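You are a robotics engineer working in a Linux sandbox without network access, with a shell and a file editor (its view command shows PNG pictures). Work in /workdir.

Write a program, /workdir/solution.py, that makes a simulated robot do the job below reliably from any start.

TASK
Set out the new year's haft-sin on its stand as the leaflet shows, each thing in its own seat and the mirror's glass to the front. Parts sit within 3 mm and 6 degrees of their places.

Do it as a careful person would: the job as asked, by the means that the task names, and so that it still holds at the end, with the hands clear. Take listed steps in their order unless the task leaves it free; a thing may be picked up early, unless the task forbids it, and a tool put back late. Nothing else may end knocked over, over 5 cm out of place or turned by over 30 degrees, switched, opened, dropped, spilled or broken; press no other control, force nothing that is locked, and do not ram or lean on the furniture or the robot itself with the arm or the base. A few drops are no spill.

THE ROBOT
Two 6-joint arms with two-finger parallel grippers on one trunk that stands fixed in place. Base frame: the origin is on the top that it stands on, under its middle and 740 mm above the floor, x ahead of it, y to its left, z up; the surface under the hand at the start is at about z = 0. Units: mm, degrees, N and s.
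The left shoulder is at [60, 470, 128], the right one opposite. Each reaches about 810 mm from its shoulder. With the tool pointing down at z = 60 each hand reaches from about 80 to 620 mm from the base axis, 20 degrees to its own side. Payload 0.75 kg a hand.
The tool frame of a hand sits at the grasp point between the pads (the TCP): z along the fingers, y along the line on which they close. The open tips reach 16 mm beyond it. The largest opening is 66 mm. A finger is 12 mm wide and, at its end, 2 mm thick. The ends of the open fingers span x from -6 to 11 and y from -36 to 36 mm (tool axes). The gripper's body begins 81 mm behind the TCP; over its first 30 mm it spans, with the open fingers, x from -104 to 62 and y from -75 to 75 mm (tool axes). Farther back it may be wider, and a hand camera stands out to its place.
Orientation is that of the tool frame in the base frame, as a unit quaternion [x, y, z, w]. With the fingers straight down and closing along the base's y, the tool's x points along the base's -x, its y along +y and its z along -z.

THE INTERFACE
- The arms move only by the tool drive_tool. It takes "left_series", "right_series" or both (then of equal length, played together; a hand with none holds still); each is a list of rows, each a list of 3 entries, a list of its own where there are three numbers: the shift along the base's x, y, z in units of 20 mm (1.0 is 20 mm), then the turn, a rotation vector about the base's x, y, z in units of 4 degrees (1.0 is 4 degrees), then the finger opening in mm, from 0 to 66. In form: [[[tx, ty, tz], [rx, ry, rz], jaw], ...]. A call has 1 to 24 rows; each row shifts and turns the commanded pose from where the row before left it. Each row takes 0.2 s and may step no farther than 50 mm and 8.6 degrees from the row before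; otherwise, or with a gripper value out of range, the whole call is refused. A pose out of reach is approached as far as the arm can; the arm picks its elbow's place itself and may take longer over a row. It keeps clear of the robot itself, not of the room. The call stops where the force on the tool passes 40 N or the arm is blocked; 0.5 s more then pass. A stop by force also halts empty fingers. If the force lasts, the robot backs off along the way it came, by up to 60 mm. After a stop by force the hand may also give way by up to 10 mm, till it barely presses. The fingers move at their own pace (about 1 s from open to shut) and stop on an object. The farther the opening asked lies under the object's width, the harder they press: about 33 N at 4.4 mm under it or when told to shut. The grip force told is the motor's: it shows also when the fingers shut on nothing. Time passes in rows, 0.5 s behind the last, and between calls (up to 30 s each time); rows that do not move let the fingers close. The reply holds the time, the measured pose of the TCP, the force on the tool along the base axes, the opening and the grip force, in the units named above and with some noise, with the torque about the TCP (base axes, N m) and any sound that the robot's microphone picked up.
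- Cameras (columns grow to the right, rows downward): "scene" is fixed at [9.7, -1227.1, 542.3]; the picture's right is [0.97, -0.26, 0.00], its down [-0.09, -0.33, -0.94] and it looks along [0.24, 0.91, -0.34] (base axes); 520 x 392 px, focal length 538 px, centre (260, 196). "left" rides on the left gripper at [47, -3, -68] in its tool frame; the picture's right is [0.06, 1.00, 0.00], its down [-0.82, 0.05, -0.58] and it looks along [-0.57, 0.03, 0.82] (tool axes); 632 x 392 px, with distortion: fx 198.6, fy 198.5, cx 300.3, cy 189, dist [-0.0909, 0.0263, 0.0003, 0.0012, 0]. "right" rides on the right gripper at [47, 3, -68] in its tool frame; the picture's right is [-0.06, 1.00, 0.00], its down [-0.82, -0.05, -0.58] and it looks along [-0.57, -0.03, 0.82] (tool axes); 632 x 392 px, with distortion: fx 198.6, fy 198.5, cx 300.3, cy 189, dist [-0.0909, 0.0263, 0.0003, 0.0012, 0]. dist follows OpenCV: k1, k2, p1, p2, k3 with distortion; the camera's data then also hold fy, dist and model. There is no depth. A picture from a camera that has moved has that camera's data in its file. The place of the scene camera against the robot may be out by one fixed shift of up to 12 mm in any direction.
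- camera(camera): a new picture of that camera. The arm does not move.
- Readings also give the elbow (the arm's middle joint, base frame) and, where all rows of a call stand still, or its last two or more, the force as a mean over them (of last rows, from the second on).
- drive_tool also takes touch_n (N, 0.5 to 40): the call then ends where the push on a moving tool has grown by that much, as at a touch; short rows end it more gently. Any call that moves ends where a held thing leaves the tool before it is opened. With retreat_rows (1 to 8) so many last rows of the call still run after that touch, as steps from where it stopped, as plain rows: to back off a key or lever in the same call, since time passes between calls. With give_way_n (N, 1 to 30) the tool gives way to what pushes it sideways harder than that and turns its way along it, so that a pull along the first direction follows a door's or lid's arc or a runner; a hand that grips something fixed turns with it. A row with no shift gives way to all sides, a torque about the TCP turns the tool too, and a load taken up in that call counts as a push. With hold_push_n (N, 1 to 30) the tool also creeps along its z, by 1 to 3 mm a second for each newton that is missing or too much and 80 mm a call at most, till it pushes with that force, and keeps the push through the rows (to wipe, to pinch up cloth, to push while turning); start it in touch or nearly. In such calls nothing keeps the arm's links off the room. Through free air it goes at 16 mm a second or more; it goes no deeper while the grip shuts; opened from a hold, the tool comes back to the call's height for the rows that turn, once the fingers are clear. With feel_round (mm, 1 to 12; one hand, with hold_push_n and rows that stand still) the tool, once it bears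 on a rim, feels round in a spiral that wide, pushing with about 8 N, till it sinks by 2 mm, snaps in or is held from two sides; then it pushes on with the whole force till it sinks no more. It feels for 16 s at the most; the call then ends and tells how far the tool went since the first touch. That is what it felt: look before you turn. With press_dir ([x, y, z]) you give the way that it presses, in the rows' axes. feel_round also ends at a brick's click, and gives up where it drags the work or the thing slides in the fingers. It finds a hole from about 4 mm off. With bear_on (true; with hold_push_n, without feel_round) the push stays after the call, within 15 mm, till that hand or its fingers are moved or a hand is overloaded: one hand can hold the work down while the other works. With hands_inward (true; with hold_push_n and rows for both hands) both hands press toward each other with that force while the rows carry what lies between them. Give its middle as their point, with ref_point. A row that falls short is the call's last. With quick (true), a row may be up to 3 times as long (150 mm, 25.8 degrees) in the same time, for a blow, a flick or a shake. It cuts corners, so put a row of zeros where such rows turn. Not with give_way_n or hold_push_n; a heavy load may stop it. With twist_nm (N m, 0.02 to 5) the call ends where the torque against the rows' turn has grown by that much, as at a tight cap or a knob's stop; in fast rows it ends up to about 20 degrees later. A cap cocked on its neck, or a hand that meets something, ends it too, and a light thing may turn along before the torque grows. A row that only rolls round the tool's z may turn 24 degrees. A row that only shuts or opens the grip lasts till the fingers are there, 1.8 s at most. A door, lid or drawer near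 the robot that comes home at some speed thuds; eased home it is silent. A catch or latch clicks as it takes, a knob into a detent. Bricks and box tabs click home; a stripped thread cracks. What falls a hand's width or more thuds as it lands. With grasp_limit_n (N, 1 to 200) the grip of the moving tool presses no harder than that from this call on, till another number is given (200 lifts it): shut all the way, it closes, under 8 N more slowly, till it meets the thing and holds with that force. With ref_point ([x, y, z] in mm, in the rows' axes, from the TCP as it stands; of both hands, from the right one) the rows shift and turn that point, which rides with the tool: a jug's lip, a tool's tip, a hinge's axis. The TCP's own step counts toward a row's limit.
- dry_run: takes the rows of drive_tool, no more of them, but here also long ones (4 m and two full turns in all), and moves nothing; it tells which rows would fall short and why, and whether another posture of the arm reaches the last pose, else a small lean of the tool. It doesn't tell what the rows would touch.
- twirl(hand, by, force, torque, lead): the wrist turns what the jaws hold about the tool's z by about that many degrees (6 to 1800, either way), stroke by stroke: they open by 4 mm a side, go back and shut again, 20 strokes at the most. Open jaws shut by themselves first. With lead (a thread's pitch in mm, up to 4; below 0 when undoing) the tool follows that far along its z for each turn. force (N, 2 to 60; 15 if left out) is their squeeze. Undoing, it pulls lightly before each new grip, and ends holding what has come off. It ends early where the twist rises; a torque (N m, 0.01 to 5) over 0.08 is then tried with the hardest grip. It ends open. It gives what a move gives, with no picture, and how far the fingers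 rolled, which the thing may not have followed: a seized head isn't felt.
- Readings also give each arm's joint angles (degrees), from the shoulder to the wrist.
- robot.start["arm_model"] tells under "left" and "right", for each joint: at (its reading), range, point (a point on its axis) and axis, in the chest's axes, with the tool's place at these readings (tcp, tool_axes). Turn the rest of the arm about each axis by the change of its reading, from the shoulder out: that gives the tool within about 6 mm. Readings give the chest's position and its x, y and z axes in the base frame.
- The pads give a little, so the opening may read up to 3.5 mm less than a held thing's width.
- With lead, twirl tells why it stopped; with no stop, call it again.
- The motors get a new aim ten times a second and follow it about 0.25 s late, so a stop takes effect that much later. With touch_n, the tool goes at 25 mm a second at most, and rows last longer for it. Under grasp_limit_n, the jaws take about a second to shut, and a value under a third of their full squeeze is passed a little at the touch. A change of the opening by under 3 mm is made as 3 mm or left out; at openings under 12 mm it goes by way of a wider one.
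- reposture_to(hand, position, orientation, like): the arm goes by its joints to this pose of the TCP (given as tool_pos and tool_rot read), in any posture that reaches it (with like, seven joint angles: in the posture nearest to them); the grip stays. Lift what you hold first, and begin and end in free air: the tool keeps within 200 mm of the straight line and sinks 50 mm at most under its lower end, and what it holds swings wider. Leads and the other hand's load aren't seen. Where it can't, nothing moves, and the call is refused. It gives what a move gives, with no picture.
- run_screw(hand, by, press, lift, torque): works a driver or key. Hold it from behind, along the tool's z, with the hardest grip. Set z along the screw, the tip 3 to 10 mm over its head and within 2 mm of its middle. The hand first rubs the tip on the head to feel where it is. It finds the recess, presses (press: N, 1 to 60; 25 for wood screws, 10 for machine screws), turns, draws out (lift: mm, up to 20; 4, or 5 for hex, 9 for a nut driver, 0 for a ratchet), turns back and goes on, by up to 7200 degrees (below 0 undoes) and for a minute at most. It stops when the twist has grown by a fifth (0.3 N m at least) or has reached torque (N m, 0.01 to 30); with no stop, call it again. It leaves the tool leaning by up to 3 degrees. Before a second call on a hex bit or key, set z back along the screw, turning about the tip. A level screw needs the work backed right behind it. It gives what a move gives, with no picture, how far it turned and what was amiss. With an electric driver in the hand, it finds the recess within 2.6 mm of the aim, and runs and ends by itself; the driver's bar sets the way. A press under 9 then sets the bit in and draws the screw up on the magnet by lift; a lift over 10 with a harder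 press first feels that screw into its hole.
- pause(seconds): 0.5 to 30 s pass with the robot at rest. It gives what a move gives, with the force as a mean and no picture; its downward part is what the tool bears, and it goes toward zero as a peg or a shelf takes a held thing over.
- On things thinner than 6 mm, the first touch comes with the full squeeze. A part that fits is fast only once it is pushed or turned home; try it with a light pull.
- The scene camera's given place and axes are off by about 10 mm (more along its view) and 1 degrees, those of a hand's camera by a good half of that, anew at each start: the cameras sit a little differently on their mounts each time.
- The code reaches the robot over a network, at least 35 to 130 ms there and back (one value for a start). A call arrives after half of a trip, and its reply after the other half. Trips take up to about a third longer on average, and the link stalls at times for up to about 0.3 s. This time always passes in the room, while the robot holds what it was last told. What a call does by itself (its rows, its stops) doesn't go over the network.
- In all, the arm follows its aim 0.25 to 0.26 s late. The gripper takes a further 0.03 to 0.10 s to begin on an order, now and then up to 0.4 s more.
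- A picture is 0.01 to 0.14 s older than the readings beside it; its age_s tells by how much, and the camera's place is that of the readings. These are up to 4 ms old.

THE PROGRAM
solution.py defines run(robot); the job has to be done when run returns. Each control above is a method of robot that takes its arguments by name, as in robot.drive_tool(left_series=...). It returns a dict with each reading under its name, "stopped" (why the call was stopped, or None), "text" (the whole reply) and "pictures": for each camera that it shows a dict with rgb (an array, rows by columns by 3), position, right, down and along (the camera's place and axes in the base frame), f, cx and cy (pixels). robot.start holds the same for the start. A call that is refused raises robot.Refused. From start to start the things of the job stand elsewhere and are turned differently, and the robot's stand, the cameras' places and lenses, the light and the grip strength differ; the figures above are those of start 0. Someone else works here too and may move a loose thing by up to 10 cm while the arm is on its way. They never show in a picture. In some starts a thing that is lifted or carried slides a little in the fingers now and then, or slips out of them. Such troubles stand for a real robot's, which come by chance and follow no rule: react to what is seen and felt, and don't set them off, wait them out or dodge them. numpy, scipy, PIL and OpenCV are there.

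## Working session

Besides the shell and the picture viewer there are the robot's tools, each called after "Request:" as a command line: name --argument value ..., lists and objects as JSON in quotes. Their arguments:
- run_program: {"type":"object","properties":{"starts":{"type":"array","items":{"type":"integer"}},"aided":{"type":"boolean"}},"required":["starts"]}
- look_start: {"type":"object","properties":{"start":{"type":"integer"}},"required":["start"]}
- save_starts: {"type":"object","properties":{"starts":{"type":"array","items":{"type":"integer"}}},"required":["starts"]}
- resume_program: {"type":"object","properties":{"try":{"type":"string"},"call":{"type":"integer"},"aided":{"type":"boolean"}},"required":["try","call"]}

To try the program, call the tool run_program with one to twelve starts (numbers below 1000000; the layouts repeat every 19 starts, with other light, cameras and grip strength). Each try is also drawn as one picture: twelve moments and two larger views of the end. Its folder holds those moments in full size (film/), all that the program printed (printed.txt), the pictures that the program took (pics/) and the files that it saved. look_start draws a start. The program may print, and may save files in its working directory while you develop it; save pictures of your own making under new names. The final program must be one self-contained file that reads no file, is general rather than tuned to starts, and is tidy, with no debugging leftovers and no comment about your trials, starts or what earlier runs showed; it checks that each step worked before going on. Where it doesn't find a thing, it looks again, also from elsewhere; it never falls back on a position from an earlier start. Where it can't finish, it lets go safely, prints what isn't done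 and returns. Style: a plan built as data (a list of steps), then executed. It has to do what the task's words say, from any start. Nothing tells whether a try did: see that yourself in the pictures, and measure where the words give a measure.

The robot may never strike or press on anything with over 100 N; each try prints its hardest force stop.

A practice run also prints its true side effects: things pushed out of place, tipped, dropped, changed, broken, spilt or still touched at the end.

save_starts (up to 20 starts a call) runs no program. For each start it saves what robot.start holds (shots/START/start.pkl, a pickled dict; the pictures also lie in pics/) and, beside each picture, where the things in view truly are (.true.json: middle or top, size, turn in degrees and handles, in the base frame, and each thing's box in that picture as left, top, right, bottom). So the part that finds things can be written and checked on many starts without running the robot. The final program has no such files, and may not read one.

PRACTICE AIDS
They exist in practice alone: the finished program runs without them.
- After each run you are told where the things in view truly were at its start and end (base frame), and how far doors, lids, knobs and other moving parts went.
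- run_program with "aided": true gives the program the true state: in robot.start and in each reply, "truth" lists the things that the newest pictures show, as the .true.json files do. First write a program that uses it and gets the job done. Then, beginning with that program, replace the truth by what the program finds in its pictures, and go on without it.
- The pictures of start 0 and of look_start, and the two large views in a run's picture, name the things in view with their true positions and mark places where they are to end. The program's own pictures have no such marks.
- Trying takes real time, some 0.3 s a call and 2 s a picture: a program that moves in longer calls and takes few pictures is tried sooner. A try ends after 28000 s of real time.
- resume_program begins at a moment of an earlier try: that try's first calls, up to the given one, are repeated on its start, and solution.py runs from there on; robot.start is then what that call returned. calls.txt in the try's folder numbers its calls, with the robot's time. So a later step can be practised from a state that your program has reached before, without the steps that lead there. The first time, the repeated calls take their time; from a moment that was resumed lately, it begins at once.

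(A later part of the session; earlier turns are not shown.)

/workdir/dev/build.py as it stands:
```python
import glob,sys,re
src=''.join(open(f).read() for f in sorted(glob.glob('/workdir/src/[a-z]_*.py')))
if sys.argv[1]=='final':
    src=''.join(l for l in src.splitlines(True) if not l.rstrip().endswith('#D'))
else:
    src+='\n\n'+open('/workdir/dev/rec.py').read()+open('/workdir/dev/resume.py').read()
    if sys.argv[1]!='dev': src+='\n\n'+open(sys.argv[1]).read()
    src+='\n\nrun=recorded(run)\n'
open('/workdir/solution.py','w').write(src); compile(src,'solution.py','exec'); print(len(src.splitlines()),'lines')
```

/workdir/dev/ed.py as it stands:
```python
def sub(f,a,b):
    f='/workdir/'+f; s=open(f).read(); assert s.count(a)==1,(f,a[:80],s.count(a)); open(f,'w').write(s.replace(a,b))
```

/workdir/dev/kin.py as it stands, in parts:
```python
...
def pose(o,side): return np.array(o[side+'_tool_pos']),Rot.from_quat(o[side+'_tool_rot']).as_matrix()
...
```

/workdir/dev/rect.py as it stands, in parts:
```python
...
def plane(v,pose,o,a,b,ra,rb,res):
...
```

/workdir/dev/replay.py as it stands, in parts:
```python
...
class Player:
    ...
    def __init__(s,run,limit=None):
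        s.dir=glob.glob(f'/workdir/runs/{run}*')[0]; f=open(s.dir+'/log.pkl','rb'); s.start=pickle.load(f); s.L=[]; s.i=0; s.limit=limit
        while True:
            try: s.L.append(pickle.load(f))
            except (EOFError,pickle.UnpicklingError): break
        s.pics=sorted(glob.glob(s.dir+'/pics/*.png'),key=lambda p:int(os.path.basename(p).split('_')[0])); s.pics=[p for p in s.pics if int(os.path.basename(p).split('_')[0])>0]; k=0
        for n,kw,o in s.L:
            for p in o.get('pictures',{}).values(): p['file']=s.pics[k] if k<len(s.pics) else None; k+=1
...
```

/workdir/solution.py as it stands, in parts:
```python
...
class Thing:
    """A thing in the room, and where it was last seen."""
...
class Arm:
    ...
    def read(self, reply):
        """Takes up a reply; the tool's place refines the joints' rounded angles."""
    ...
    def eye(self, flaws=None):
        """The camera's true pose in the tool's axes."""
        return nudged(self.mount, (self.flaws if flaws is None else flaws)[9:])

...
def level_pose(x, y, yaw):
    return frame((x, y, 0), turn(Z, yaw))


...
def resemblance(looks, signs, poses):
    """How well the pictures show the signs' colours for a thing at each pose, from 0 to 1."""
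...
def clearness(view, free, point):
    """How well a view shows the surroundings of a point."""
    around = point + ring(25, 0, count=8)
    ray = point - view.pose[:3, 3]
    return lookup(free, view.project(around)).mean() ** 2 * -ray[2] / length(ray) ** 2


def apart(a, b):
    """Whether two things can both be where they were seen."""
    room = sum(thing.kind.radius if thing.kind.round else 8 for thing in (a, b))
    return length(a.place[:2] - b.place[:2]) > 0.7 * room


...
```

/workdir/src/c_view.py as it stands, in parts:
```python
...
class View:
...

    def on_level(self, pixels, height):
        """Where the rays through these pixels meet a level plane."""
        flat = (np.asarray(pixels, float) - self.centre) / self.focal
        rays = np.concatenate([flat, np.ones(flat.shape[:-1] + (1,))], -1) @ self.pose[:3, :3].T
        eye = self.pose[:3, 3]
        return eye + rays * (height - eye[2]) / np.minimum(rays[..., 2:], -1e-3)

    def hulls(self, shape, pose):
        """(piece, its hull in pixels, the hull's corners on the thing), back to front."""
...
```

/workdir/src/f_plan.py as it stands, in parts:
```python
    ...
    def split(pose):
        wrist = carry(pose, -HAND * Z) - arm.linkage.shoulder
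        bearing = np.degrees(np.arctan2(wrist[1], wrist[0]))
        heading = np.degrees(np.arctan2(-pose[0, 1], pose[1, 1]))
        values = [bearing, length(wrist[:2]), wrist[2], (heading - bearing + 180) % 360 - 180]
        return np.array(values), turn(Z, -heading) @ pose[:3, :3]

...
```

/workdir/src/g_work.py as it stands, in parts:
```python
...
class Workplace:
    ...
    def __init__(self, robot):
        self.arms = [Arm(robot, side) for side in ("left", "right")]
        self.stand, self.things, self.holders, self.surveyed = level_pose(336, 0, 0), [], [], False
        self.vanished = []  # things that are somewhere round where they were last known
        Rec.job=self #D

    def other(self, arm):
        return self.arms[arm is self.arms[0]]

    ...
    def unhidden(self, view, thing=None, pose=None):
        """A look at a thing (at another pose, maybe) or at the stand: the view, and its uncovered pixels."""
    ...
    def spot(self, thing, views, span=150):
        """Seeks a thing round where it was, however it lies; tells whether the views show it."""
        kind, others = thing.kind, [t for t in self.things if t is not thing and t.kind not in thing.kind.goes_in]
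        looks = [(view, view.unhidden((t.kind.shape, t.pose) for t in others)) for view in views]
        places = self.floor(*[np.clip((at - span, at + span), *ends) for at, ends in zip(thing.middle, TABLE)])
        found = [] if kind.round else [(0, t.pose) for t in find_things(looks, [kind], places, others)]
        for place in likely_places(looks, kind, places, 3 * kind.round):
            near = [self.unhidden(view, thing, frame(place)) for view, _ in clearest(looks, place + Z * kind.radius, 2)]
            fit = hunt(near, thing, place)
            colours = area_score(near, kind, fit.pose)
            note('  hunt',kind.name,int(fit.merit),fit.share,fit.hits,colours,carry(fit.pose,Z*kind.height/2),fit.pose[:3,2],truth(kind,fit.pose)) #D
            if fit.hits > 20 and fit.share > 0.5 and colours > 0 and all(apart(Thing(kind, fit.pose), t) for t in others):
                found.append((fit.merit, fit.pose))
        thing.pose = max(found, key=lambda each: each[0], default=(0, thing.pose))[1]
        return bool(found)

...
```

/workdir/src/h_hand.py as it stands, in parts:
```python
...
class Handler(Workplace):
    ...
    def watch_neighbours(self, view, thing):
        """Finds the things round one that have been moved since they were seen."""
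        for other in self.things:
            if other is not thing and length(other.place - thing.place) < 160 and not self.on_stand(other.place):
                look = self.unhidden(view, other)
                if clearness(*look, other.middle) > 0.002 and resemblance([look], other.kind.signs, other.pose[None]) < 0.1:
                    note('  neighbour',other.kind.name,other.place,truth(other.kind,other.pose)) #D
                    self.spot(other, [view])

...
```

```bash
cd /workdir; for s in 130 131 134; do echo == $s; awk '/STEP apple/{f=1} /STEP review/{f=0} f' runs/054_start$s/dbg.txt | grep -v -E "line |route|glide|cand |stance|drift" | cut -c1-190; done; python dev/ends.py 052 053 054
```

```text
== 130
520/930 STEP apple True
520/930 choose apple left 0.00 direct True lean 0.00 [265.27  47.05  26.67] [0. 0. 1.]
524/942   watch apple 0.88 87 0.88 [-0.66 -0.47 -0.99  0.32 -0.18 -0.32] [ 82.99 207.25   0.19] T 80,208,0 t0
526/944   watch apple 0.84 93 0.85 [ 0.27  0.17  0.18 -0.   -0.02 -0.51] [ 83.26 207.42   0.37] T 80,208,0 t0
529/950   shut 40.10 15.60
531/953   load 0.92 103 77/77 [ 0.2  -0.29 -0.5   0.14  0.2  -0.  ] [ 4.23 -0.29 11.55] T 80,208,37 t0
533/957   load 0.85 95 63/66 [-0.12  0.09 -0.04 -0.06 -0.28  0.02] [ 4.11 -0.2  11.52] T 263,48,72 t0
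533/957   base 0.89 139 [-0.16 -0.97  0.   -0.01  0.    0.07]
533/957   aim [ 1.21 -4.83] up 38.68 tilt 0.29 drop 7.39
538/963   load 0.93 103 64/64 [-0.07 -0.1  -0.02  0.06 -0.2  -0.02] [ 4.04 -0.3  11.5 ] T 263,47,42 t1
538/963   base 0.91 164 [-0.28 -0.44  0.03  0.05  0.01  0.09]
538/963   aim [0.04 0.26] up 9.24 tilt 1.01 drop 7.42
540/966   load 0.92 95 60/62 [ 0.14  0.01 -0.11  0.05  0.24  0.01] [ 4.18 -0.29 11.39] T 262,47,33 t0
540/966   base 0.88 157 [-0.38 -0.22  0.09  0.08  0.03  0.12]
540/966   down -0.57 seen [-0.2  -0.94 -0.67] tilt 0.36
546/973   check 0.82 81 52/59 [ 1.33 -2.78  0.66  0.25  0.28  0.09] [ 1.13 -2.62  1.49  1.54  1.5   0.07] T 264,46,27 t0
548/976   check 0.48 78 58/73 [ 1.78 -0.89  0.43  0.07  0.18 -0.08] [ 1.25 -2.71  0.57  1.74  1.38  0.26] T 264,46,27 t0
550/980   check 0.54 122 91/110 [ 1.61 -1.72  0.25  0.19  0.05  0.08] [ 1.37 -2.83  0.75  0.4   0.07  0.09] T 264,46,27 t0
550/980 TROUBLE the apple doesn't sit right
550/980 choose apple left 2.31 direct True lean 0.00 [265.27  47.05  26.67] [0. 0. 1.]
550/980   shove [ 1.34 -2.68  0.  ] 7.51 T 264,46,27 t0
553/988   watch apple 0.88 89 0.87 [ 0.03  0.47  0.24 -0.34 -0.09  0.16] [266.68  44.71  27.66] T 264,46,27 t0
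561/1000   pinched 41.00 [ 0.71  0.03 -0.64  0.26 -0.62 -0.22] 4.50
567/1007   check 0.77 75 55/61 [ 1.12 -0.98  0.57  0.26  0.02  0.08] [ 1.64 -0.52  2.    1.97 -0.42  0.13] T 264,48,27 t0
== 131
519/918 STEP apple True
519/918 choose apple left 0.02 direct True lean 0.00 [260.2   50.54  26.61] [0. 0. 1.]
522/928   watch apple 0.77 75 0.93 [-0.06  0.5  -2.99  0.08 -0.03  0.32] [328.77 466.49  -0.94] T 330,465,0 t0
524/930   watch apple 0.87 97 0.92 [ 0.26 -0.47 -0.33  0.04  0.03 -0.46] [329.02 466.04  -1.27] T 330,465,0 t0
527/935   shut 40.60 16.20
529/938   load 0.91 104 69/70 [ 1.3  -0.03 -0.18 -0.05  0.28  0.01] [ 4.69 -0.03 12.9 ] T 327,465,36 t0
532/948   load 0.83 96 69/69 [ 0.03  0.04 -0.08  0.01 -0.11 -0.02] [ 4.73  0.01 12.82] T 262,48,74 t1
532/948   base 0.83 120 [ 0.1  -0.02  0.01 -0.03 -0.02 -0.03]
532/948   aim [ 2.47 -6.  ] up 41.06 tilt 0.21 drop 6.10
537/954   load 0.88 101 62/62 [ 0.12 -0.07 -0.24  0.06  0.19  0.02] [ 4.84 -0.06 12.58] T 263,47,40 t1
537/954   base 0.91 167 [ 0.01 -0.28  0.03  0.02  0.    0.03]
537/954   aim [-0.63  0.21] up 8.14 tilt 1.02 drop 6.35
539/957   load 0.86 99 62/64 [ 0.07  0.04 -0.12 -0.01  0.12 -0.01] [ 4.91 -0.02 12.46] T 262,48,33 t0
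539/957   base 0.91 160 [-0.03 -0.29  0.01  0.02  0.   -0.11]
539/957   down 0.68 seen [-0.2   0.56  0.48] tilt 0.24
545/964   check 0.92 90 63/65 [-1.02  2.26  0.34  0.09 -0.06 -0.1 ] [-1.14  2.49  0.99  0.69 -0.02 -0.07] T 261,50,27 t0
547/967   check 0.88 154 109/111 [-0.99  2.33  0.25  0.01 -0.19  0.07] [-1.03  2.48  0.7   0.36 -0.64  0.02] T 261,50,27 t0
549/970   check 0.86 202 143/149 [-1.09  2.43  0.82  0.15 -0.09 -0.05] [-1.22  2.62  1.35  0.71  0.11 -0.64] T 261,50,27 t0
549/970 TROUBLE the apple doesn't sit right
549/970 choose apple left 2.23 direct True lean 0.00 [260.2   50.54  26.61] [0. 0. 1.]
549/970   shove [-1.05  2.48  0.  ] 7.35 T 261,50,27 t0
551/975   watch apple 0.80 82 0.91 [-0.69 -0.53  0.26 -0.15  0.11 -0.42] [258.42  52.43  27.7 ] T 261,50,27 t0
561/989   pinched 41.20 [-0.02 -0.35 -2.    0.23  0.18  0.07] 5.50
567/996   check 0.88 91 66/67 [-0.3   0.12  0.49 -0.04  0.11  0.05] [-0.48  0.11  0.96  0.    0.59 -0.09] T 261,48,27 t0
== 134
548/953 STEP apple True
548/953 choose apple left 0.54 direct True lean 10.00 [266.43 147.3   26.63] [0. 0. 1.]
552/965   watch apple 0.29 30 0.00 [-6.03 -1.96  0.15  0.01  0.32  0.06] [508.57 405.57   6.02] T 516,444,6 t0
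552/965   hunt apple 212 0.86 100 252.65 [523.09 441.75  27.71] [-0.01  0.    1.  ] T 516,444,6 t0
552/965 TROUBLE the apple isn't where it was
552/965 choose apple left 1.87 direct True lean 5.00 [266.43 147.3   26.63] [0. 0. 1.]
555/978   watch apple 0.77 72 0.92 [ 0.   -0.24  0.77  0.12  0.49  0.07] [523.08 441.51   7.47] T 516,444,6 t0
557/980   watch apple 0.87 91 0.91 [ 0.16 -0.08  0.17 -0.    0.01  0.13] [523.24 441.43   7.65] T 516,444,6 t0
559/984   shut 40.30 16.30
561/987   load 0.92 96 75/75 [-0.08  0.36  0.54  0.08  0.07 -0.  ] [ 3.19  0.36 11.38] T 517,444,45 t0
565/1000   load 0.79 81 55/59 [ 0.5  -0.41 -0.65 -0.23  0.39 -0.01] [ 3.69 -0.04 10.73] T 261,151,73 t1
565/1000   base 0.83 93 [ 0.12  0.13 -0.03 -0.03 -0.02 -0.01]
565/1000   aim [  5.7  -10.12] up 38.87 tilt 0.67 drop 8.51
568/1004   load 0.78 80 55/56 [-0.22  0.28  0.15  0.04 -0.18  0.01] [ 3.47  0.24 10.88] T 263,147,42 t2
568/1004   base 0.90 143 [ 0.05  0.08  0.03 -0.    0.   -0.03]
568/1004   aim [-0.51  0.24] up 8.84 tilt 1.85 drop 8.36
570/1006   load 0.83 85 57/58 [-0.   -0.01  0.03  0.05  0.05  0.01] [ 3.47  0.22 10.91] T 263,148,34 t1
570/1006   base 0.88 136 [ 0.01  0.11  0.03 -0.01 -0.   -0.14]
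570/1006   down 1.15 seen [-0.46 -1.5   0.79] tilt 0.89
576/1015   check 0.89 77 52/55 [ 2.02 -1.04  0.4   0.24  0.22  0.09] [ 1.93 -0.94  0.75  0.61  0.91  0.38] T 264,147,26 t0
578/1017   check 0.83 135 88/92 [ 1.83 -1.11  0.53  0.37  0.27  0.39] [ 1.6  -1.1   0.79  0.69  1.62  0.21] T 264,147,26 t0
580/1021   check 0.84 179 121/123 [ 1.75 -1.23  0.62  0.29 -0.02  0.07] [ 2.03 -1.01  0.63  1.18 -1.02 -0.41] T 264,147,26 t0
580/1021 TROUBLE the apple doesn't sit right
580/1021 choose apple left 2.41 direct True lean 0.00 [266.43 147.3   26.63] [0. 0. 1.]
580/1021   shove [ 1.76 -1.12  0.  ] 7.91 T 264,147,26 t0
582/1026   watch apple 0.88 85 0.87 [ 0.06 -0.51  0.41 -0.24  0.02  0.37] [268.25 145.58  27.66] T 264,147,26 t0
591/1040   pinched 40.70 [ 0.15 -0.01 -0.32  0.1  -0.08 -0.08] 4.30
597/1048   check 0.84 78 53/58 [ 0.11 -1.42  0.66  0.28 -0.1   0.18] [ 0.33 -0.88  1.73  1.58 -0.48 -0.07] T 262,147,27 t0
white sumac bowl       18 mean [0.12 0.11 0.  ] sd [0.63 0.74 0.  ] max 1.5 0.0
small yellow bowl      18 mean [-0.21  0.44  0.  ] sd [0.74 0.83 0.  ] max 2.0 0.0
blue coin bowl         18 mean [0.01 0.17 0.  ] sd [0.81 0.83 0.  ] max 1.5 0.0
small purple bowl      18 mean [-0.49 -0.44  0.  ] sd [0.59 0.6  0.  ] max 1.5 0.0
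pink pudding bowl      18 mean [-0.38 -0.11  0.  ] sd [0.65 0.81 0.  ] max 1.5 0.0
teal sprout bowl       18 mean [-0.1  0.   0. ] sd [0.88 0.94 0.  ] max 1.5 0.0
green oleaster bowl    18 mean [-0.16  0.17  0.  ] sd [0.7  0.83 0.  ] max 1.5 0.0
small red apple        18 mean [ 0.23 -0.11  0.  ] sd [0.88 0.81 0.  ] max 2.0 0.0
     2,0,t0 1,0,t0 -0,-2,t0 -0,-1,t0 -0,0,t0 1,-1,t0 -1,0,t0 -0,1,t0 -1,1,t0 1,0,t0 -0,0,t0 -0,-1,t0 -0,1,t0 2,0,t0 -1,0,t0 1,0,t0 1,1,t0 -0,-1,t0
garlic bulb            18 mean [ 0.23 -0.22  0.  ] sd [0.47 0.85 0.  ] max 2.0 0.0
     -0,-1,t0 -0,1,t0 1,0,t0 -0,1,t0 -0,-1,t0 1,0,t0 -0,0,t0 1,1,t0 -0,-1,t0 -0,0,t0 -0,-1,t0 1,1,t0 -0,0,t0 -0,-1,t0 1,0,t0 1,-1,t0 -0,0,t0 -0,-2,t0
red wooden egg         18 mean [ 0.   -0.06  0.89] sd [0.   0.23 0.31] max 1.0 1.0
     0,0,t1 0,0,t1 0,0,t1 0,0,t0 0,0,t1 0,0,t1 0,0,t1 0,-1,t0 0,0,t1 0,0,t1 0,0,t1 0,0,t1 0,0,t1 0,0,t1 0,0,t1 0,0,t1 0,0,t1 0,0,t1
blue wooden egg        18 mean [ 0.   -0.06  0.83] sd [0.   0.23 0.5 ] max 1.0 2.0
     0,0,t1 0,0,t1 0,0,t1 0,0,t1 0,0,t0 0,0,t0 0,0,t1 0,-1,t1 0,0,t0 0,0,t1 0,0,t1 0,0,t0 0,0,t1 0,0,t2 0,0,t1 0,0,t1 0,0,t1 0,0,t1
arched mirror          18 mean [-0.1  -0.11  0.  ] sd [0.33 0.31 0.  ] max 1.5 0.0
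brass candlestick      36 mean [ 0.15 -0.06  0.  ] sd [0.72 0.74 0.  ] max 1.9 0.0
red candle             36 mean [ 0.15 -0.06  0.  ] sd [0.72 0.75 0.  ] max 1.9 0.0
```

```bash
cd /workdir/dev; cat > /tmp/e1.py <<'EOF'
import sys; sys.path.insert(0,'/workdir/dev')
from ed import sub
sub('src/g_work.py','''            if fit.hits > 20 and fit.share > 0.5 and colours > 0 and all(apart(Thing(kind, fit.pose), t) for t in others):
''','''            free = all(apart(Thing(kind, fit.pose), other) for other in others)
            if free and fit.hits > 20 and fit.share > 0.5 and colours > 0:
''')
sub('src/h_hand.py','''                look = self.unhidden(view, other)
                if clearness(*look, other.middle) > 0.002 and resemblance([look], other.kind.signs, other.pose[None]) < 0.1:
''','''                look = self.unhidden(view, other)
                in_sight = clearness(*look, other.middle) > 0.002
                if in_sight and resemblance([look], other.kind.signs, other.pose[None])[0] < 0.1:
''')
sub('src/g_work.py','''        self.stand, self.things, self.holders, self.surveyed = level_pose(336, 0, 0), [], [], False
''','''        self.stand, self.surveyed = np.eye(4), False  # till the survey is done, the hands stay high
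        self.things, self.holders = [], []
''')
EOF
python /tmp/e1.py; cd ..; python dev/build.py final; awk 'length>120{print FILENAME": "FNR": "length}' solution.py
python - <<'EOF'
import ast,re
src=open('/workdir/solution.py').read()
tree=ast.parse(src)
names=set()
for n in ast.walk(tree):
    if isinstance(n,(ast.FunctionDef,ast.ClassDef)): names.add(n.name)
for n in tree.body:
    if isinstance(n,ast.Assign):
        for t in n.targets:
            for x in ast.walk(t):
                if isinstance(x,ast.Name): names.add(x.id)
    if isinstance(n,(ast.Import,ast.ImportFrom)):
        for a in n.names: names.add(a.asname or a.name)
for nm in sorted(names):
    if len(re.findall(r'\b'+re.escape(nm)+r'\b',src))<2: print('unused',nm)
# unused locals
for f in ast.walk(tree):
    if isinstance(f,ast.FunctionDef):
        st={x.id for x in ast.walk(f) if isinstance(x,ast.Name) and isinstance(x.ctx,ast.Store)}|{a.arg for a in f.args.args}
        ld={x.id for x in ast.walk(f) if isinstance(x,ast.Name) and isinstance(x.ctx,ast.Load)}
        u=st-ld-{'_','self','cls'}
        if u: print(f.name,u)
EOF
cp -r src old/src_055; cp solution.py old/final_055.py
```

```text
2115 lines
unused on_level
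unused run
```

```bash
cd /workdir/dev; grep -l on_level *.py; cat > /tmp/e2.py <<'EOF'
import sys; sys.path.insert(0,'/workdir/dev')
from ed import sub
sub('src/c_view.py','''    def on_level(self, pixels, height):
        """Where the rays through these pixels meet a level plane."""
        flat = (np.asarray(pixels, float) - self.centre) / self.focal
        rays = np.concatenate([flat, np.ones(flat.shape[:-1] + (1,))], -1) @ self.pose[:3, :3].T
        eye = self.pose[:3, 3]
        return eye + rays * (height - eye[2]) / np.minimum(rays[..., 2:], -1e-3)

''','')
EOF
python /tmp/e2.py; cd ..; python dev/build.py final; rm -r old/src_055; cp -r src old/src_055; cp solution.py old/final_055.py; python -c "import solution"
```

```text
colst.py
2108 lines
```

Request:
run_program --starts '[200,201,202,203,204,205]'

```text
start 200: the program ran to its end; ended at 948 s after 548 calls; force stops 0; side effects: none; picture: runs/055_start200/film.png
truly, at the start (base frame, mm): white sumac bowl middle [151.0, -86.0, 21.0], turned -131.0 degrees; small yellow bowl middle [125.0, 158.0, 17.0], turned 100.0 degrees; blue coin bowl middle [483.0, 555.0, 19.0], turned 136.0 degrees; small purple bowl middle [319.0, -309.0, 17.0], turned 20.0 degrees; pink pudding bowl middle [424.0, -235.0, 23.0], turned 109.0 degrees; teal sprout bowl middle [382.0, 421.0, 37.0], turned 44.0 degrees; green oleaster bowl middle [282.0, -112.0, 27.0], turned -32.0 degrees; small red apple middle [86.0, 296.0, 20.0], turned -174.0 degrees; garlic bulb middle [446.0, -113.0, 26.0], turned 44.0 degrees; red wooden egg middle [261.0, 401.0, 30.0], turned 120.0 degrees; blue wooden egg middle [357.0, 321.0, 30.0], turned -25.0 degrees; arched mirror middle [505.0, -175.0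, 81.0], turned -90.0 degrees; brass candlestick middle [525.0, 301.0, 40.0], turned -23.0 degrees; red candle middle [510.0, 35.0, 49.0], turned -90.0 degrees; brass candlestick middle [501.0, 356.0, 40.0], turned 100.0 degrees; red candle middle [510.0, -35.0, 49.0], turned -90.0 degrees
truly, at the end (base frame, mm): white sumac bowl middle [261.0, 224.0, 36.0], turned -95.0 degrees; small yellow bowl middle [261.0, 149.0, 32.0], turned 119.0 degrees; blue coin bowl middle [261.0, 71.0, 34.0], turned 2.0 degrees; small purple bowl middle [263.0, -4.0, 32.0], turned -3.0 degrees; pink pudding bowl middle [332.0, 186.0, 32.0], turned 140.0 degrees; teal sprout bowl middle [332.0, 110.0, 46.0], turned -84.0 degrees; green oleaster bowl middle [331.0, 34.0, 36.0], turned -24.0 degrees; small red apple middle [262.0, 149.0, 46.0], turned -145.0 degrees; garlic bulb middle [263.0, -2.0, 47.0], turned 70.0 degrees; red wooden egg middle [336.0, 252.0, 53.0], turned 88.0 degrees; blue wooden egg middle [336.0, -32.0, 53.0], turned -4.0 degrees; arched mirror middle [412.0, 110.0, 102.0], turned -90.0 degrees; brass candlestick middle [413.0, 231.0, 67.0], turned -7.0 degrees; red candle middle [413.0, 231.0, 127.0], turned -79.0 degrees; brass candlestick middle [413.0, -12.0, 67.0], turned 65.0 degrees; red candle middle [412.0, -12.0, 127.0], turned -98.0 degrees
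The haft-sin is set out.

start 201: the program ran to its end; ended at 1362 s after 740 calls; force stops 0; side effects: none; picture: runs/055_start201/film.png
truly, at the start (base frame, mm): white sumac bowl middle [133.0, -192.0, 21.0], turned 78.0 degrees; small yellow bowl middle [233.0, 306.0, 23.0], turned -122.0 degrees; blue coin bowl middle [285.0, 426.0, 19.0], turned 40.0 degrees; small purple bowl middle [345.0, -305.0, 23.0], turned 108.0 degrees; pink pudding bowl middle [427.0, -328.0, 23.0], turned 12.0 degrees; teal sprout bowl middle [179.0, 124.0, 31.0], turned -88.0 degrees; green oleaster bowl middle [355.0, -215.0, 27.0], turned -90.0 degrees; small red apple middle [504.0, 410.0, 20.0], turned 103.0 degrees; garlic bulb middle [433.0, -237.0, 26.0], turned 97.0 degrees; red wooden egg middle [326.0, 325.0, 30.0], turned 76.0 degrees; blue wooden egg middle [497.0, 78.0, 30.0], turned -145.0 degrees; arched mirror middle [505.0, -275.0, 81.0], turned -90.0 degrees; brass candlestick middle [506.0, -1.0, 40.0], turned 35.0 degrees; red candle middle [510.0, -65.0, 49.0], turned -90.0 degrees; brass candlestick middle [304.0, 266.0, 40.0], turned 176.0 degrees; red candle middle [510.0, -135.0, 49.0], turned -90.0 degrees
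truly, at the end (base frame, mm): white sumac bowl middle [263.0, 125.0, 36.0], turned 111.0 degrees; small yellow bowl middle [262.0, 49.0, 32.0], turned -177.0 degrees; blue coin bowl middle [263.0, -28.0, 34.0], turned 83.0 degrees; small purple bowl middle [261.0, -105.0, 32.0], turned 106.0 degrees; pink pudding bowl middle [331.0, 85.0, 32.0], turned 9.0 degrees; teal sprout bowl middle [332.0, 11.0, 46.0], turned -127.0 degrees; green oleaster bowl middle [331.0, -66.0, 36.0], turned 19.0 degrees; small red apple middle [263.0, 49.0, 46.0], turned 125.0 degrees; garlic bulb middle [262.0, -104.0, 47.0], turned 128.0 degrees; red wooden egg middle [336.0, 152.0, 53.0], turned 53.0 degrees; blue wooden egg middle [336.0, -132.0, 53.0], turned 84.0 degrees; arched mirror middle [412.0, 10.0, 102.0], turned -90.0 degrees; brass candlestick middle [411.0, 133.0, 67.0], turned 20.0 degrees; red candle middle [411.0, 132.0, 127.0], turned -113.0 degrees; brass candlestick middle [413.0, -111.0, 67.0], turned 90.0 degrees; red candle middle [413.0, -111.0, 127.0], turned -89.0 degrees
blue egg: left arm: the blue egg has slipped out
mirror: right arm: the mirror has slipped out
oleaster bowl: right arm: the oleaster bowl has slipped out
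oleaster bowl: right arm: the oleaster bowl has slipped out
yellow bowl: left arm: the yellow bowl has slipped out
The haft-sin is set out.

start 202: the program ran to its end; ended at 1105 s after 609 calls; force stops 0; side effects: none; picture: runs/055_start202/film.png
truly, at the start (base frame, mm): white sumac bowl middle [265.0, -215.0, 27.0], turned -90.0 degrees; small yellow bowl middle [279.0, 465.0, 17.0], turned -7.0 degrees; blue coin bowl middle [531.0, 238.0, 25.0], turned 133.0 degrees; small purple bowl middle [295.0, -437.0, 17.0], turned 146.0 degrees; pink pudding bowl middle [417.0, -449.0, 17.0], turned 152.0 degrees; teal sprout bowl middle [140.0, 129.0, 31.0], turned -32.0 degrees; green oleaster bowl middle [114.0, -33.0, 21.0], turned 75.0 degrees; small red apple middle [309.0, 268.0, 26.0], turned 173.0 degrees; garlic bulb middle [449.0, -231.0, 26.0], turned 178.0 degrees; red wooden egg middle [470.0, 325.0, 33.0], turned -90.0 degrees; blue wooden egg middle [373.0, 270.0, 30.0], turned 50.0 degrees; arched mirror middle [505.0, -275.0, 81.0], turned -90.0 degrees; brass candlestick middle [392.0, 365.0, 40.0], turned -93.0 degrees; red candle middle [510.0, -65.0, 49.0], turned -90.0 degrees; brass candlestick middle [507.0, 3.0, 40.0], turned 18.0 degrees; red candle middle [510.0, -135.0, 49.0], turned -90.0 degrees
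truly, at the end (base frame, mm): white sumac bowl middle [262.0, 125.0, 36.0], turned -131.0 degrees; small yellow bowl middle [262.0, 49.0, 32.0], turned -69.0 degrees; blue coin bowl middle [262.0, -27.0, 34.0], turned 105.0 degrees; small purple bowl middle [263.0, -104.0, 32.0], turned 155.0 degrees; pink pudding bowl middle [332.0, 87.0, 32.0], turned -177.0 degrees; teal sprout bowl middle [333.0, 9.0, 46.0], turned -48.0 degrees; green oleaster bowl middle [332.0, -65.0, 36.0], turned 157.0 degrees; small red apple middle [262.0, 48.0, 46.0], turned -100.0 degrees; garlic bulb middle [264.0, -103.0, 47.0], turned -158.0 degrees; red wooden egg middle [336.0, 152.0, 53.0], turned -135.0 degrees; blue wooden egg middle [336.0, -132.0, 53.0], turned -21.0 degrees; arched mirror middle [412.0, 10.0, 102.0], turned -90.0 degrees; brass candlestick middle [413.0, -113.0, 67.0], turned 176.0 degrees; red candle middle [412.0, 132.0, 127.0], turned -58.0 degrees; brass candlestick middle [412.0, 132.0, 67.0], turned 42.0 degrees; red candle middle [413.0, -113.0, 127.0], turned -80.0 degrees
apple: left arm: the apple has slipped out
The haft-sin is set out.

start 203: the program ran to its end; ended at 1127 s after 630 calls; force stops 0; side effects: none; picture: runs/055_start203/film.png
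truly, at the start (base frame, mm): white sumac bowl middle [174.0, -340.0, 21.0], turned 16.0 degrees; small yellow bowl middle [312.0, 466.0, 17.0], turned 12.0 degrees; blue coin bowl middle [355.0, 330.0, 25.0], turned -90.0 degrees; small purple bowl middle [272.0, -256.0, 23.0], turned -10.0 degrees; pink pudding bowl middle [132.0, -182.0, 17.0], turned 147.0 degrees; teal sprout bowl middle [260.0, 286.0, 37.0], turned 95.0 degrees; green oleaster bowl middle [441.0, -229.0, 27.0], turned -110.0 degrees; small red apple middle [151.0, 211.0, 20.0], turned -177.0 degrees; garlic bulb middle [502.0, 25.0, 26.0], turned 122.0 degrees; red wooden egg middle [470.0, 325.0, 33.0], turned -90.0 degrees; blue wooden egg middle [440.0, 245.0, 33.0], turned -90.0 degrees; arched mirror middle [505.0, -275.0, 81.0], turned -90.0 degrees; brass candlestick middle [529.0, 182.0, 40.0], turned -73.0 degrees; red candle middle [510.0, -65.0, 49.0], turned -90.0 degrees; brass candlestick middle [527.0, 273.0, 40.0], turned 46.0 degrees; red candle middle [510.0, -135.0, 49.0], turned -90.0 degrees
truly, at the end (base frame, mm): white sumac bowl middle [262.0, 123.0, 36.0], turned -113.0 degrees; small yellow bowl middle [262.0, 49.0, 32.0], turned -45.0 degrees; blue coin bowl middle [261.0, -27.0, 34.0], turned -90.0 degrees; small purple bowl middle [262.0, -105.0, 32.0], turned -30.0 degrees; pink pudding bowl middle [333.0, 86.0, 32.0], turned -168.0 degrees; teal sprout bowl middle [333.0, 9.0, 46.0], turned 131.0 degrees; green oleaster bowl middle [332.0, -66.0, 36.0], turned 1.0 degrees; small red apple middle [262.0, 47.0, 46.0], turned -165.0 degrees; garlic bulb middle [263.0, -104.0, 47.0], turned 25.0 degrees; red wooden egg middle [336.0, 152.0, 53.0], turned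 -132.0 degrees; blue wooden egg middle [336.0, -132.0, 53.0], turned -159.0 degrees; arched mirror middle [412.0, 10.0, 102.0], turned -90.0 degrees; brass candlestick middle [412.0, 131.0, 67.0], turned -84.0 degrees; red candle middle [412.0, 131.0, 127.0], turned -109.0 degrees; brass candlestick middle [413.0, -112.0, 67.0], turned -34.0 degrees; red candle middle [413.0, -112.0, 127.0], turned -82.0 degrees
The haft-sin is set out.

start 204: the program ran to its end; ended at 1138 s after 603 calls; force stops 0; side effects: none; picture: runs/055_start204/film.png
truly, at the start (base frame, mm): white sumac bowl middle [235.0, -266.0, 27.0], turned 79.0 degrees; small yellow bowl middle [231.0, 301.0, 23.0], turned 94.0 degrees; blue coin bowl middle [247.0, 437.0, 19.0], turned 65.0 degrees; pink pudding bowl middle [383.0, -433.0, 17.0], turned -20.0 degrees; teal sprout bowl middle [380.0, 464.0, 31.0], turned 139.0 degrees; green oleaster bowl middle [320.0, -206.0, 27.0], turned -11.0 degrees; small red apple middle [523.0, 155.0, 26.0], turned 122.0 degrees; garlic bulb middle [422.0, -298.0, 26.0], turned -112.0 degrees; red wooden egg middle [496.0, 270.0, 30.0], turned -112.0 degrees; blue wooden egg middle [378.0, 301.0, 30.0], turned -69.0 degrees; arched mirror middle [505.0, -275.0, 81.0], turned -90.0 degrees; brass candlestick middle [283.0, 219.0, 40.0], turned -48.0 degrees; red candle middle [510.0, -65.0, 49.0], turned -90.0 degrees; brass candlestick middle [509.0, -9.0, 40.0], turned -88.0 degrees; red candle middle [510.0, -135.0, 49.0], turned -90.0 degrees; haft-sin stand middle [336.0, 10.0, 24.0], turned -90.0 degrees
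truly, at the end (base frame, mm): white sumac bowl middle [263.0, 123.0, 36.0], turned 140.0 degrees; small yellow bowl middle [262.0, 48.0, 32.0], turned 35.0 degrees; blue coin bowl middle [262.0, -28.0, 34.0], turned 73.0 degrees; small purple bowl middle [261.0, -105.0, 32.0], turned -123.0 degrees; pink pudding bowl middle [333.0, 87.0, 32.0], turned 94.0 degrees; teal sprout bowl middle [333.0, 10.0, 46.0], turned 132.0 degrees; green oleaster bowl middle [332.0, -66.0, 36.0], turned 110.0 degrees; small red apple middle [263.0, 48.0, 46.0], turned 65.0 degrees; garlic bulb middle [262.0, -104.0, 47.0], turned -66.0 degrees; red wooden egg middle [336.0, 152.0, 53.0], turned -137.0 degrees; blue wooden egg middle [336.0, -132.0, 53.0], turned -138.0 degrees; arched mirror middle [412.0, 10.0, 102.0], turned -91.0 degrees; brass candlestick middle [411.0, 133.0, 67.0], turned -39.0 degrees; red candle middle [411.0, 133.0, 127.0], turned -99.0 degrees; brass candlestick middle [412.0, -113.0, 67.0], turned -90.0 degrees; red candle middle [412.0, -113.0, 127.0], turned -81.0 degrees
sprout bowl: left arm: the sprout bowl has slipped out
The haft-sin is set out.

start 205: the program ran to its end; ended at 1204 s after 645 calls; force stops 0; side effects: none; picture: runs/055_start205/film.png
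truly, at the start (base frame, mm): white sumac bowl middle [101.0, -189.0, 21.0], turned 38.0 degrees; small yellow bowl middle [228.0, 290.0, 23.0], turned 78.0 degrees; blue coin bowl middle [132.0, 332.0, 19.0], turned 83.0 degrees; small purple bowl middle [404.0, -322.0, 23.0], turned -42.0 degrees; pink pudding bowl middle [299.0, -449.0, 17.0], turned -155.0 degrees; teal sprout bowl middle [159.0, 163.0, 31.0], turned -32.0 degrees; green oleaster bowl middle [153.0, -32.0, 21.0], turned 118.0 degrees; small red apple middle [532.0, 427.0, 20.0], turned 179.0 degrees; garlic bulb middle [395.0, -235.0, 26.0], turned 126.0 degrees; red wooden egg middle [349.0, 438.0, 24.0], turned 153.0 degrees; blue wooden egg middle [512.0, 156.0, 30.0], turned 102.0 degrees; arched mirror middle [505.0, -275.0, 81.0], turned -90.0 degrees; brass candlestick middle [526.0, 229.0, 40.0], turned -134.0 degrees; red candle middle [510.0, -65.0, 49.0], turned -90.0 degrees; brass candlestick middle [532.0, 331.0, 40.0], turned -71.0 degrees; red candle middle [510.0, -135.0, 49.0], turned -90.0 degrees
truly, at the end (base frame, mm): white sumac bowl middle [262.0, 125.0, 36.0], turned 75.0 degrees; small yellow bowl middle [261.0, 49.0, 32.0], turned 20.0 degrees; blue coin bowl middle [262.0, -28.0, 34.0], turned -59.0 degrees; small purple bowl middle [262.0, -104.0, 32.0], turned -55.0 degrees; pink pudding bowl middle [333.0, 85.0, 32.0], turned -177.0 degrees; teal sprout bowl middle [332.0, 9.0, 46.0], turned -64.0 degrees; green oleaster bowl middle [333.0, -65.0, 36.0], turned 177.0 degrees; small red apple middle [262.0, 49.0, 46.0], turned 172.0 degrees; garlic bulb middle [262.0, -104.0, 47.0], turned 157.0 degrees; red wooden egg middle [336.0, 152.0, 53.0], turned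 95.0 degrees; blue wooden egg middle [336.0, -132.0, 53.0], turned -29.0 degrees; arched mirror middle [412.0, 11.0, 102.0], turned -90.0 degrees; brass candlestick middle [412.0, 133.0, 67.0], turned -140.0 degrees; red candle middle [412.0, 133.0, 127.0], turned -60.0 degrees; brass candlestick middle [412.0, -112.0, 67.0], turned -153.0 degrees; red candle middle [412.0, -113.0, 127.0], turned -84.0 degrees
pudding bowl: right arm: the pudding bowl has slipped out
pudding bowl: the pudding bowl lies otherwise than it seemed
The haft-sin is set out.
```

```bash
cd /workdir; cmp solution.py old/final_055.py && echo same; ls runs/055_start200; ls runs/055_start200/film; cat runs/055_start201/printed.txt; tail -3 runs/055_start201/calls.txt | cut -c1-300
```

```text
same
calls.txt
film
film.png
pics
printed.txt
solution.py
00_0s.png
01_40s.png
02_69s.png
03_107s.png
04_164s.png
05_233s.png
06_288s.png
07_412s.png
08_516s.png
09_709s.png
10_834s.png
11_948s.png
blue egg: left arm: the blue egg has slipped out
mirror: right arm: the mirror has slipped out
oleaster bowl: right arm: the oleaster bowl has slipped out
oleaster bowl: right arm: the oleaster bowl has slipped out
yellow bowl: left arm: the yellow bowl has slipped out
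The haft-sin is set out.
738 1352.2 s camera
739 1360.8 s drive_tool
740 1362.0 s drive_tool
```

View /workdir/runs/055_start201/film.png

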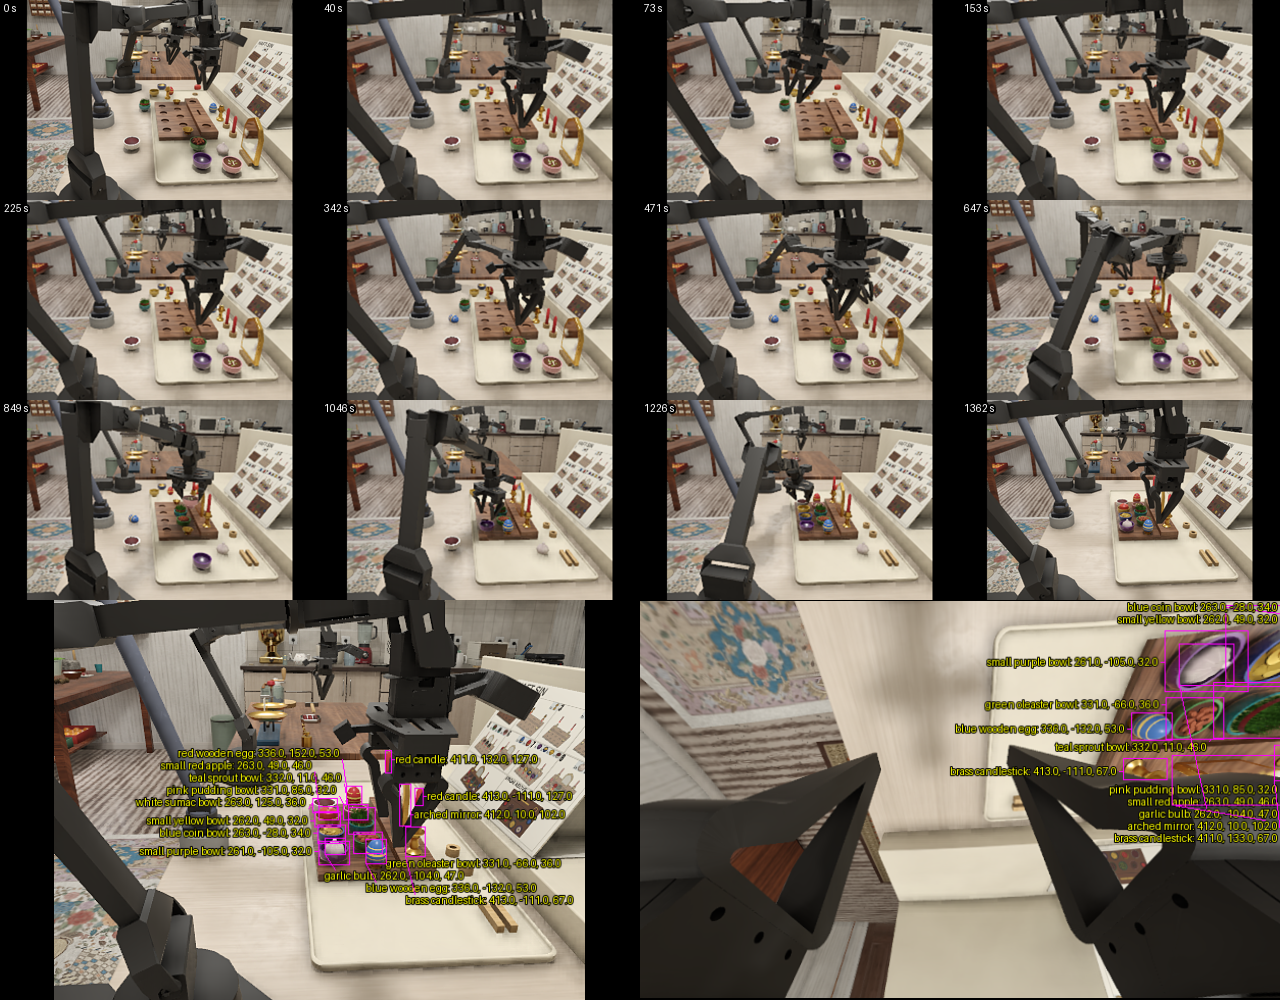

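```bash
cd /workdir; cat > dev/endpics.py <<'EOF'
"""endpics.py RUNPAT: the last two pictures of each try, cropped to the stand"""
import sys,glob,cv2,numpy as np
rows=[]
for d in sorted(glob.glob('/workdir/runs/'+sys.argv[1]+'*')):
    ps=sorted(glob.glob(d+'/pics/*.png'),key=lambda p:int(p.split('/')[-1].split('_')[0]))
    ps=[p for p in ps if 'scene' not in p]
    ims=[]
    for p in (ps[-4],ps[-3]):
        im=cv2.imread(p)[10:260,140:480]; im=cv2.resize(im,None,fx=1.45,fy=1.45,interpolation=cv2.INTER_CUBIC)
        cv2.putText(im,d.split('/')[-1]+' '+p.split('/')[-1],(4,16),0,0.5,(0,255,255),1); ims.append(im)
    rows.append(np.hstack(ims))
if len(rows)%2: rows.append(rows[0]*0)
cv2.imwrite('/workdir/v/end.png',np.vstack([np.hstack(rows[i:i+2]) for i in range(0,len(rows),2)]))
EOF
python dev/endpics.py 055; ls runs/055_start200/pics | tail -6
```

```text
590_left.json
590_left.png
595_right.json
595_right.png
597_right.json
597_right.png
```

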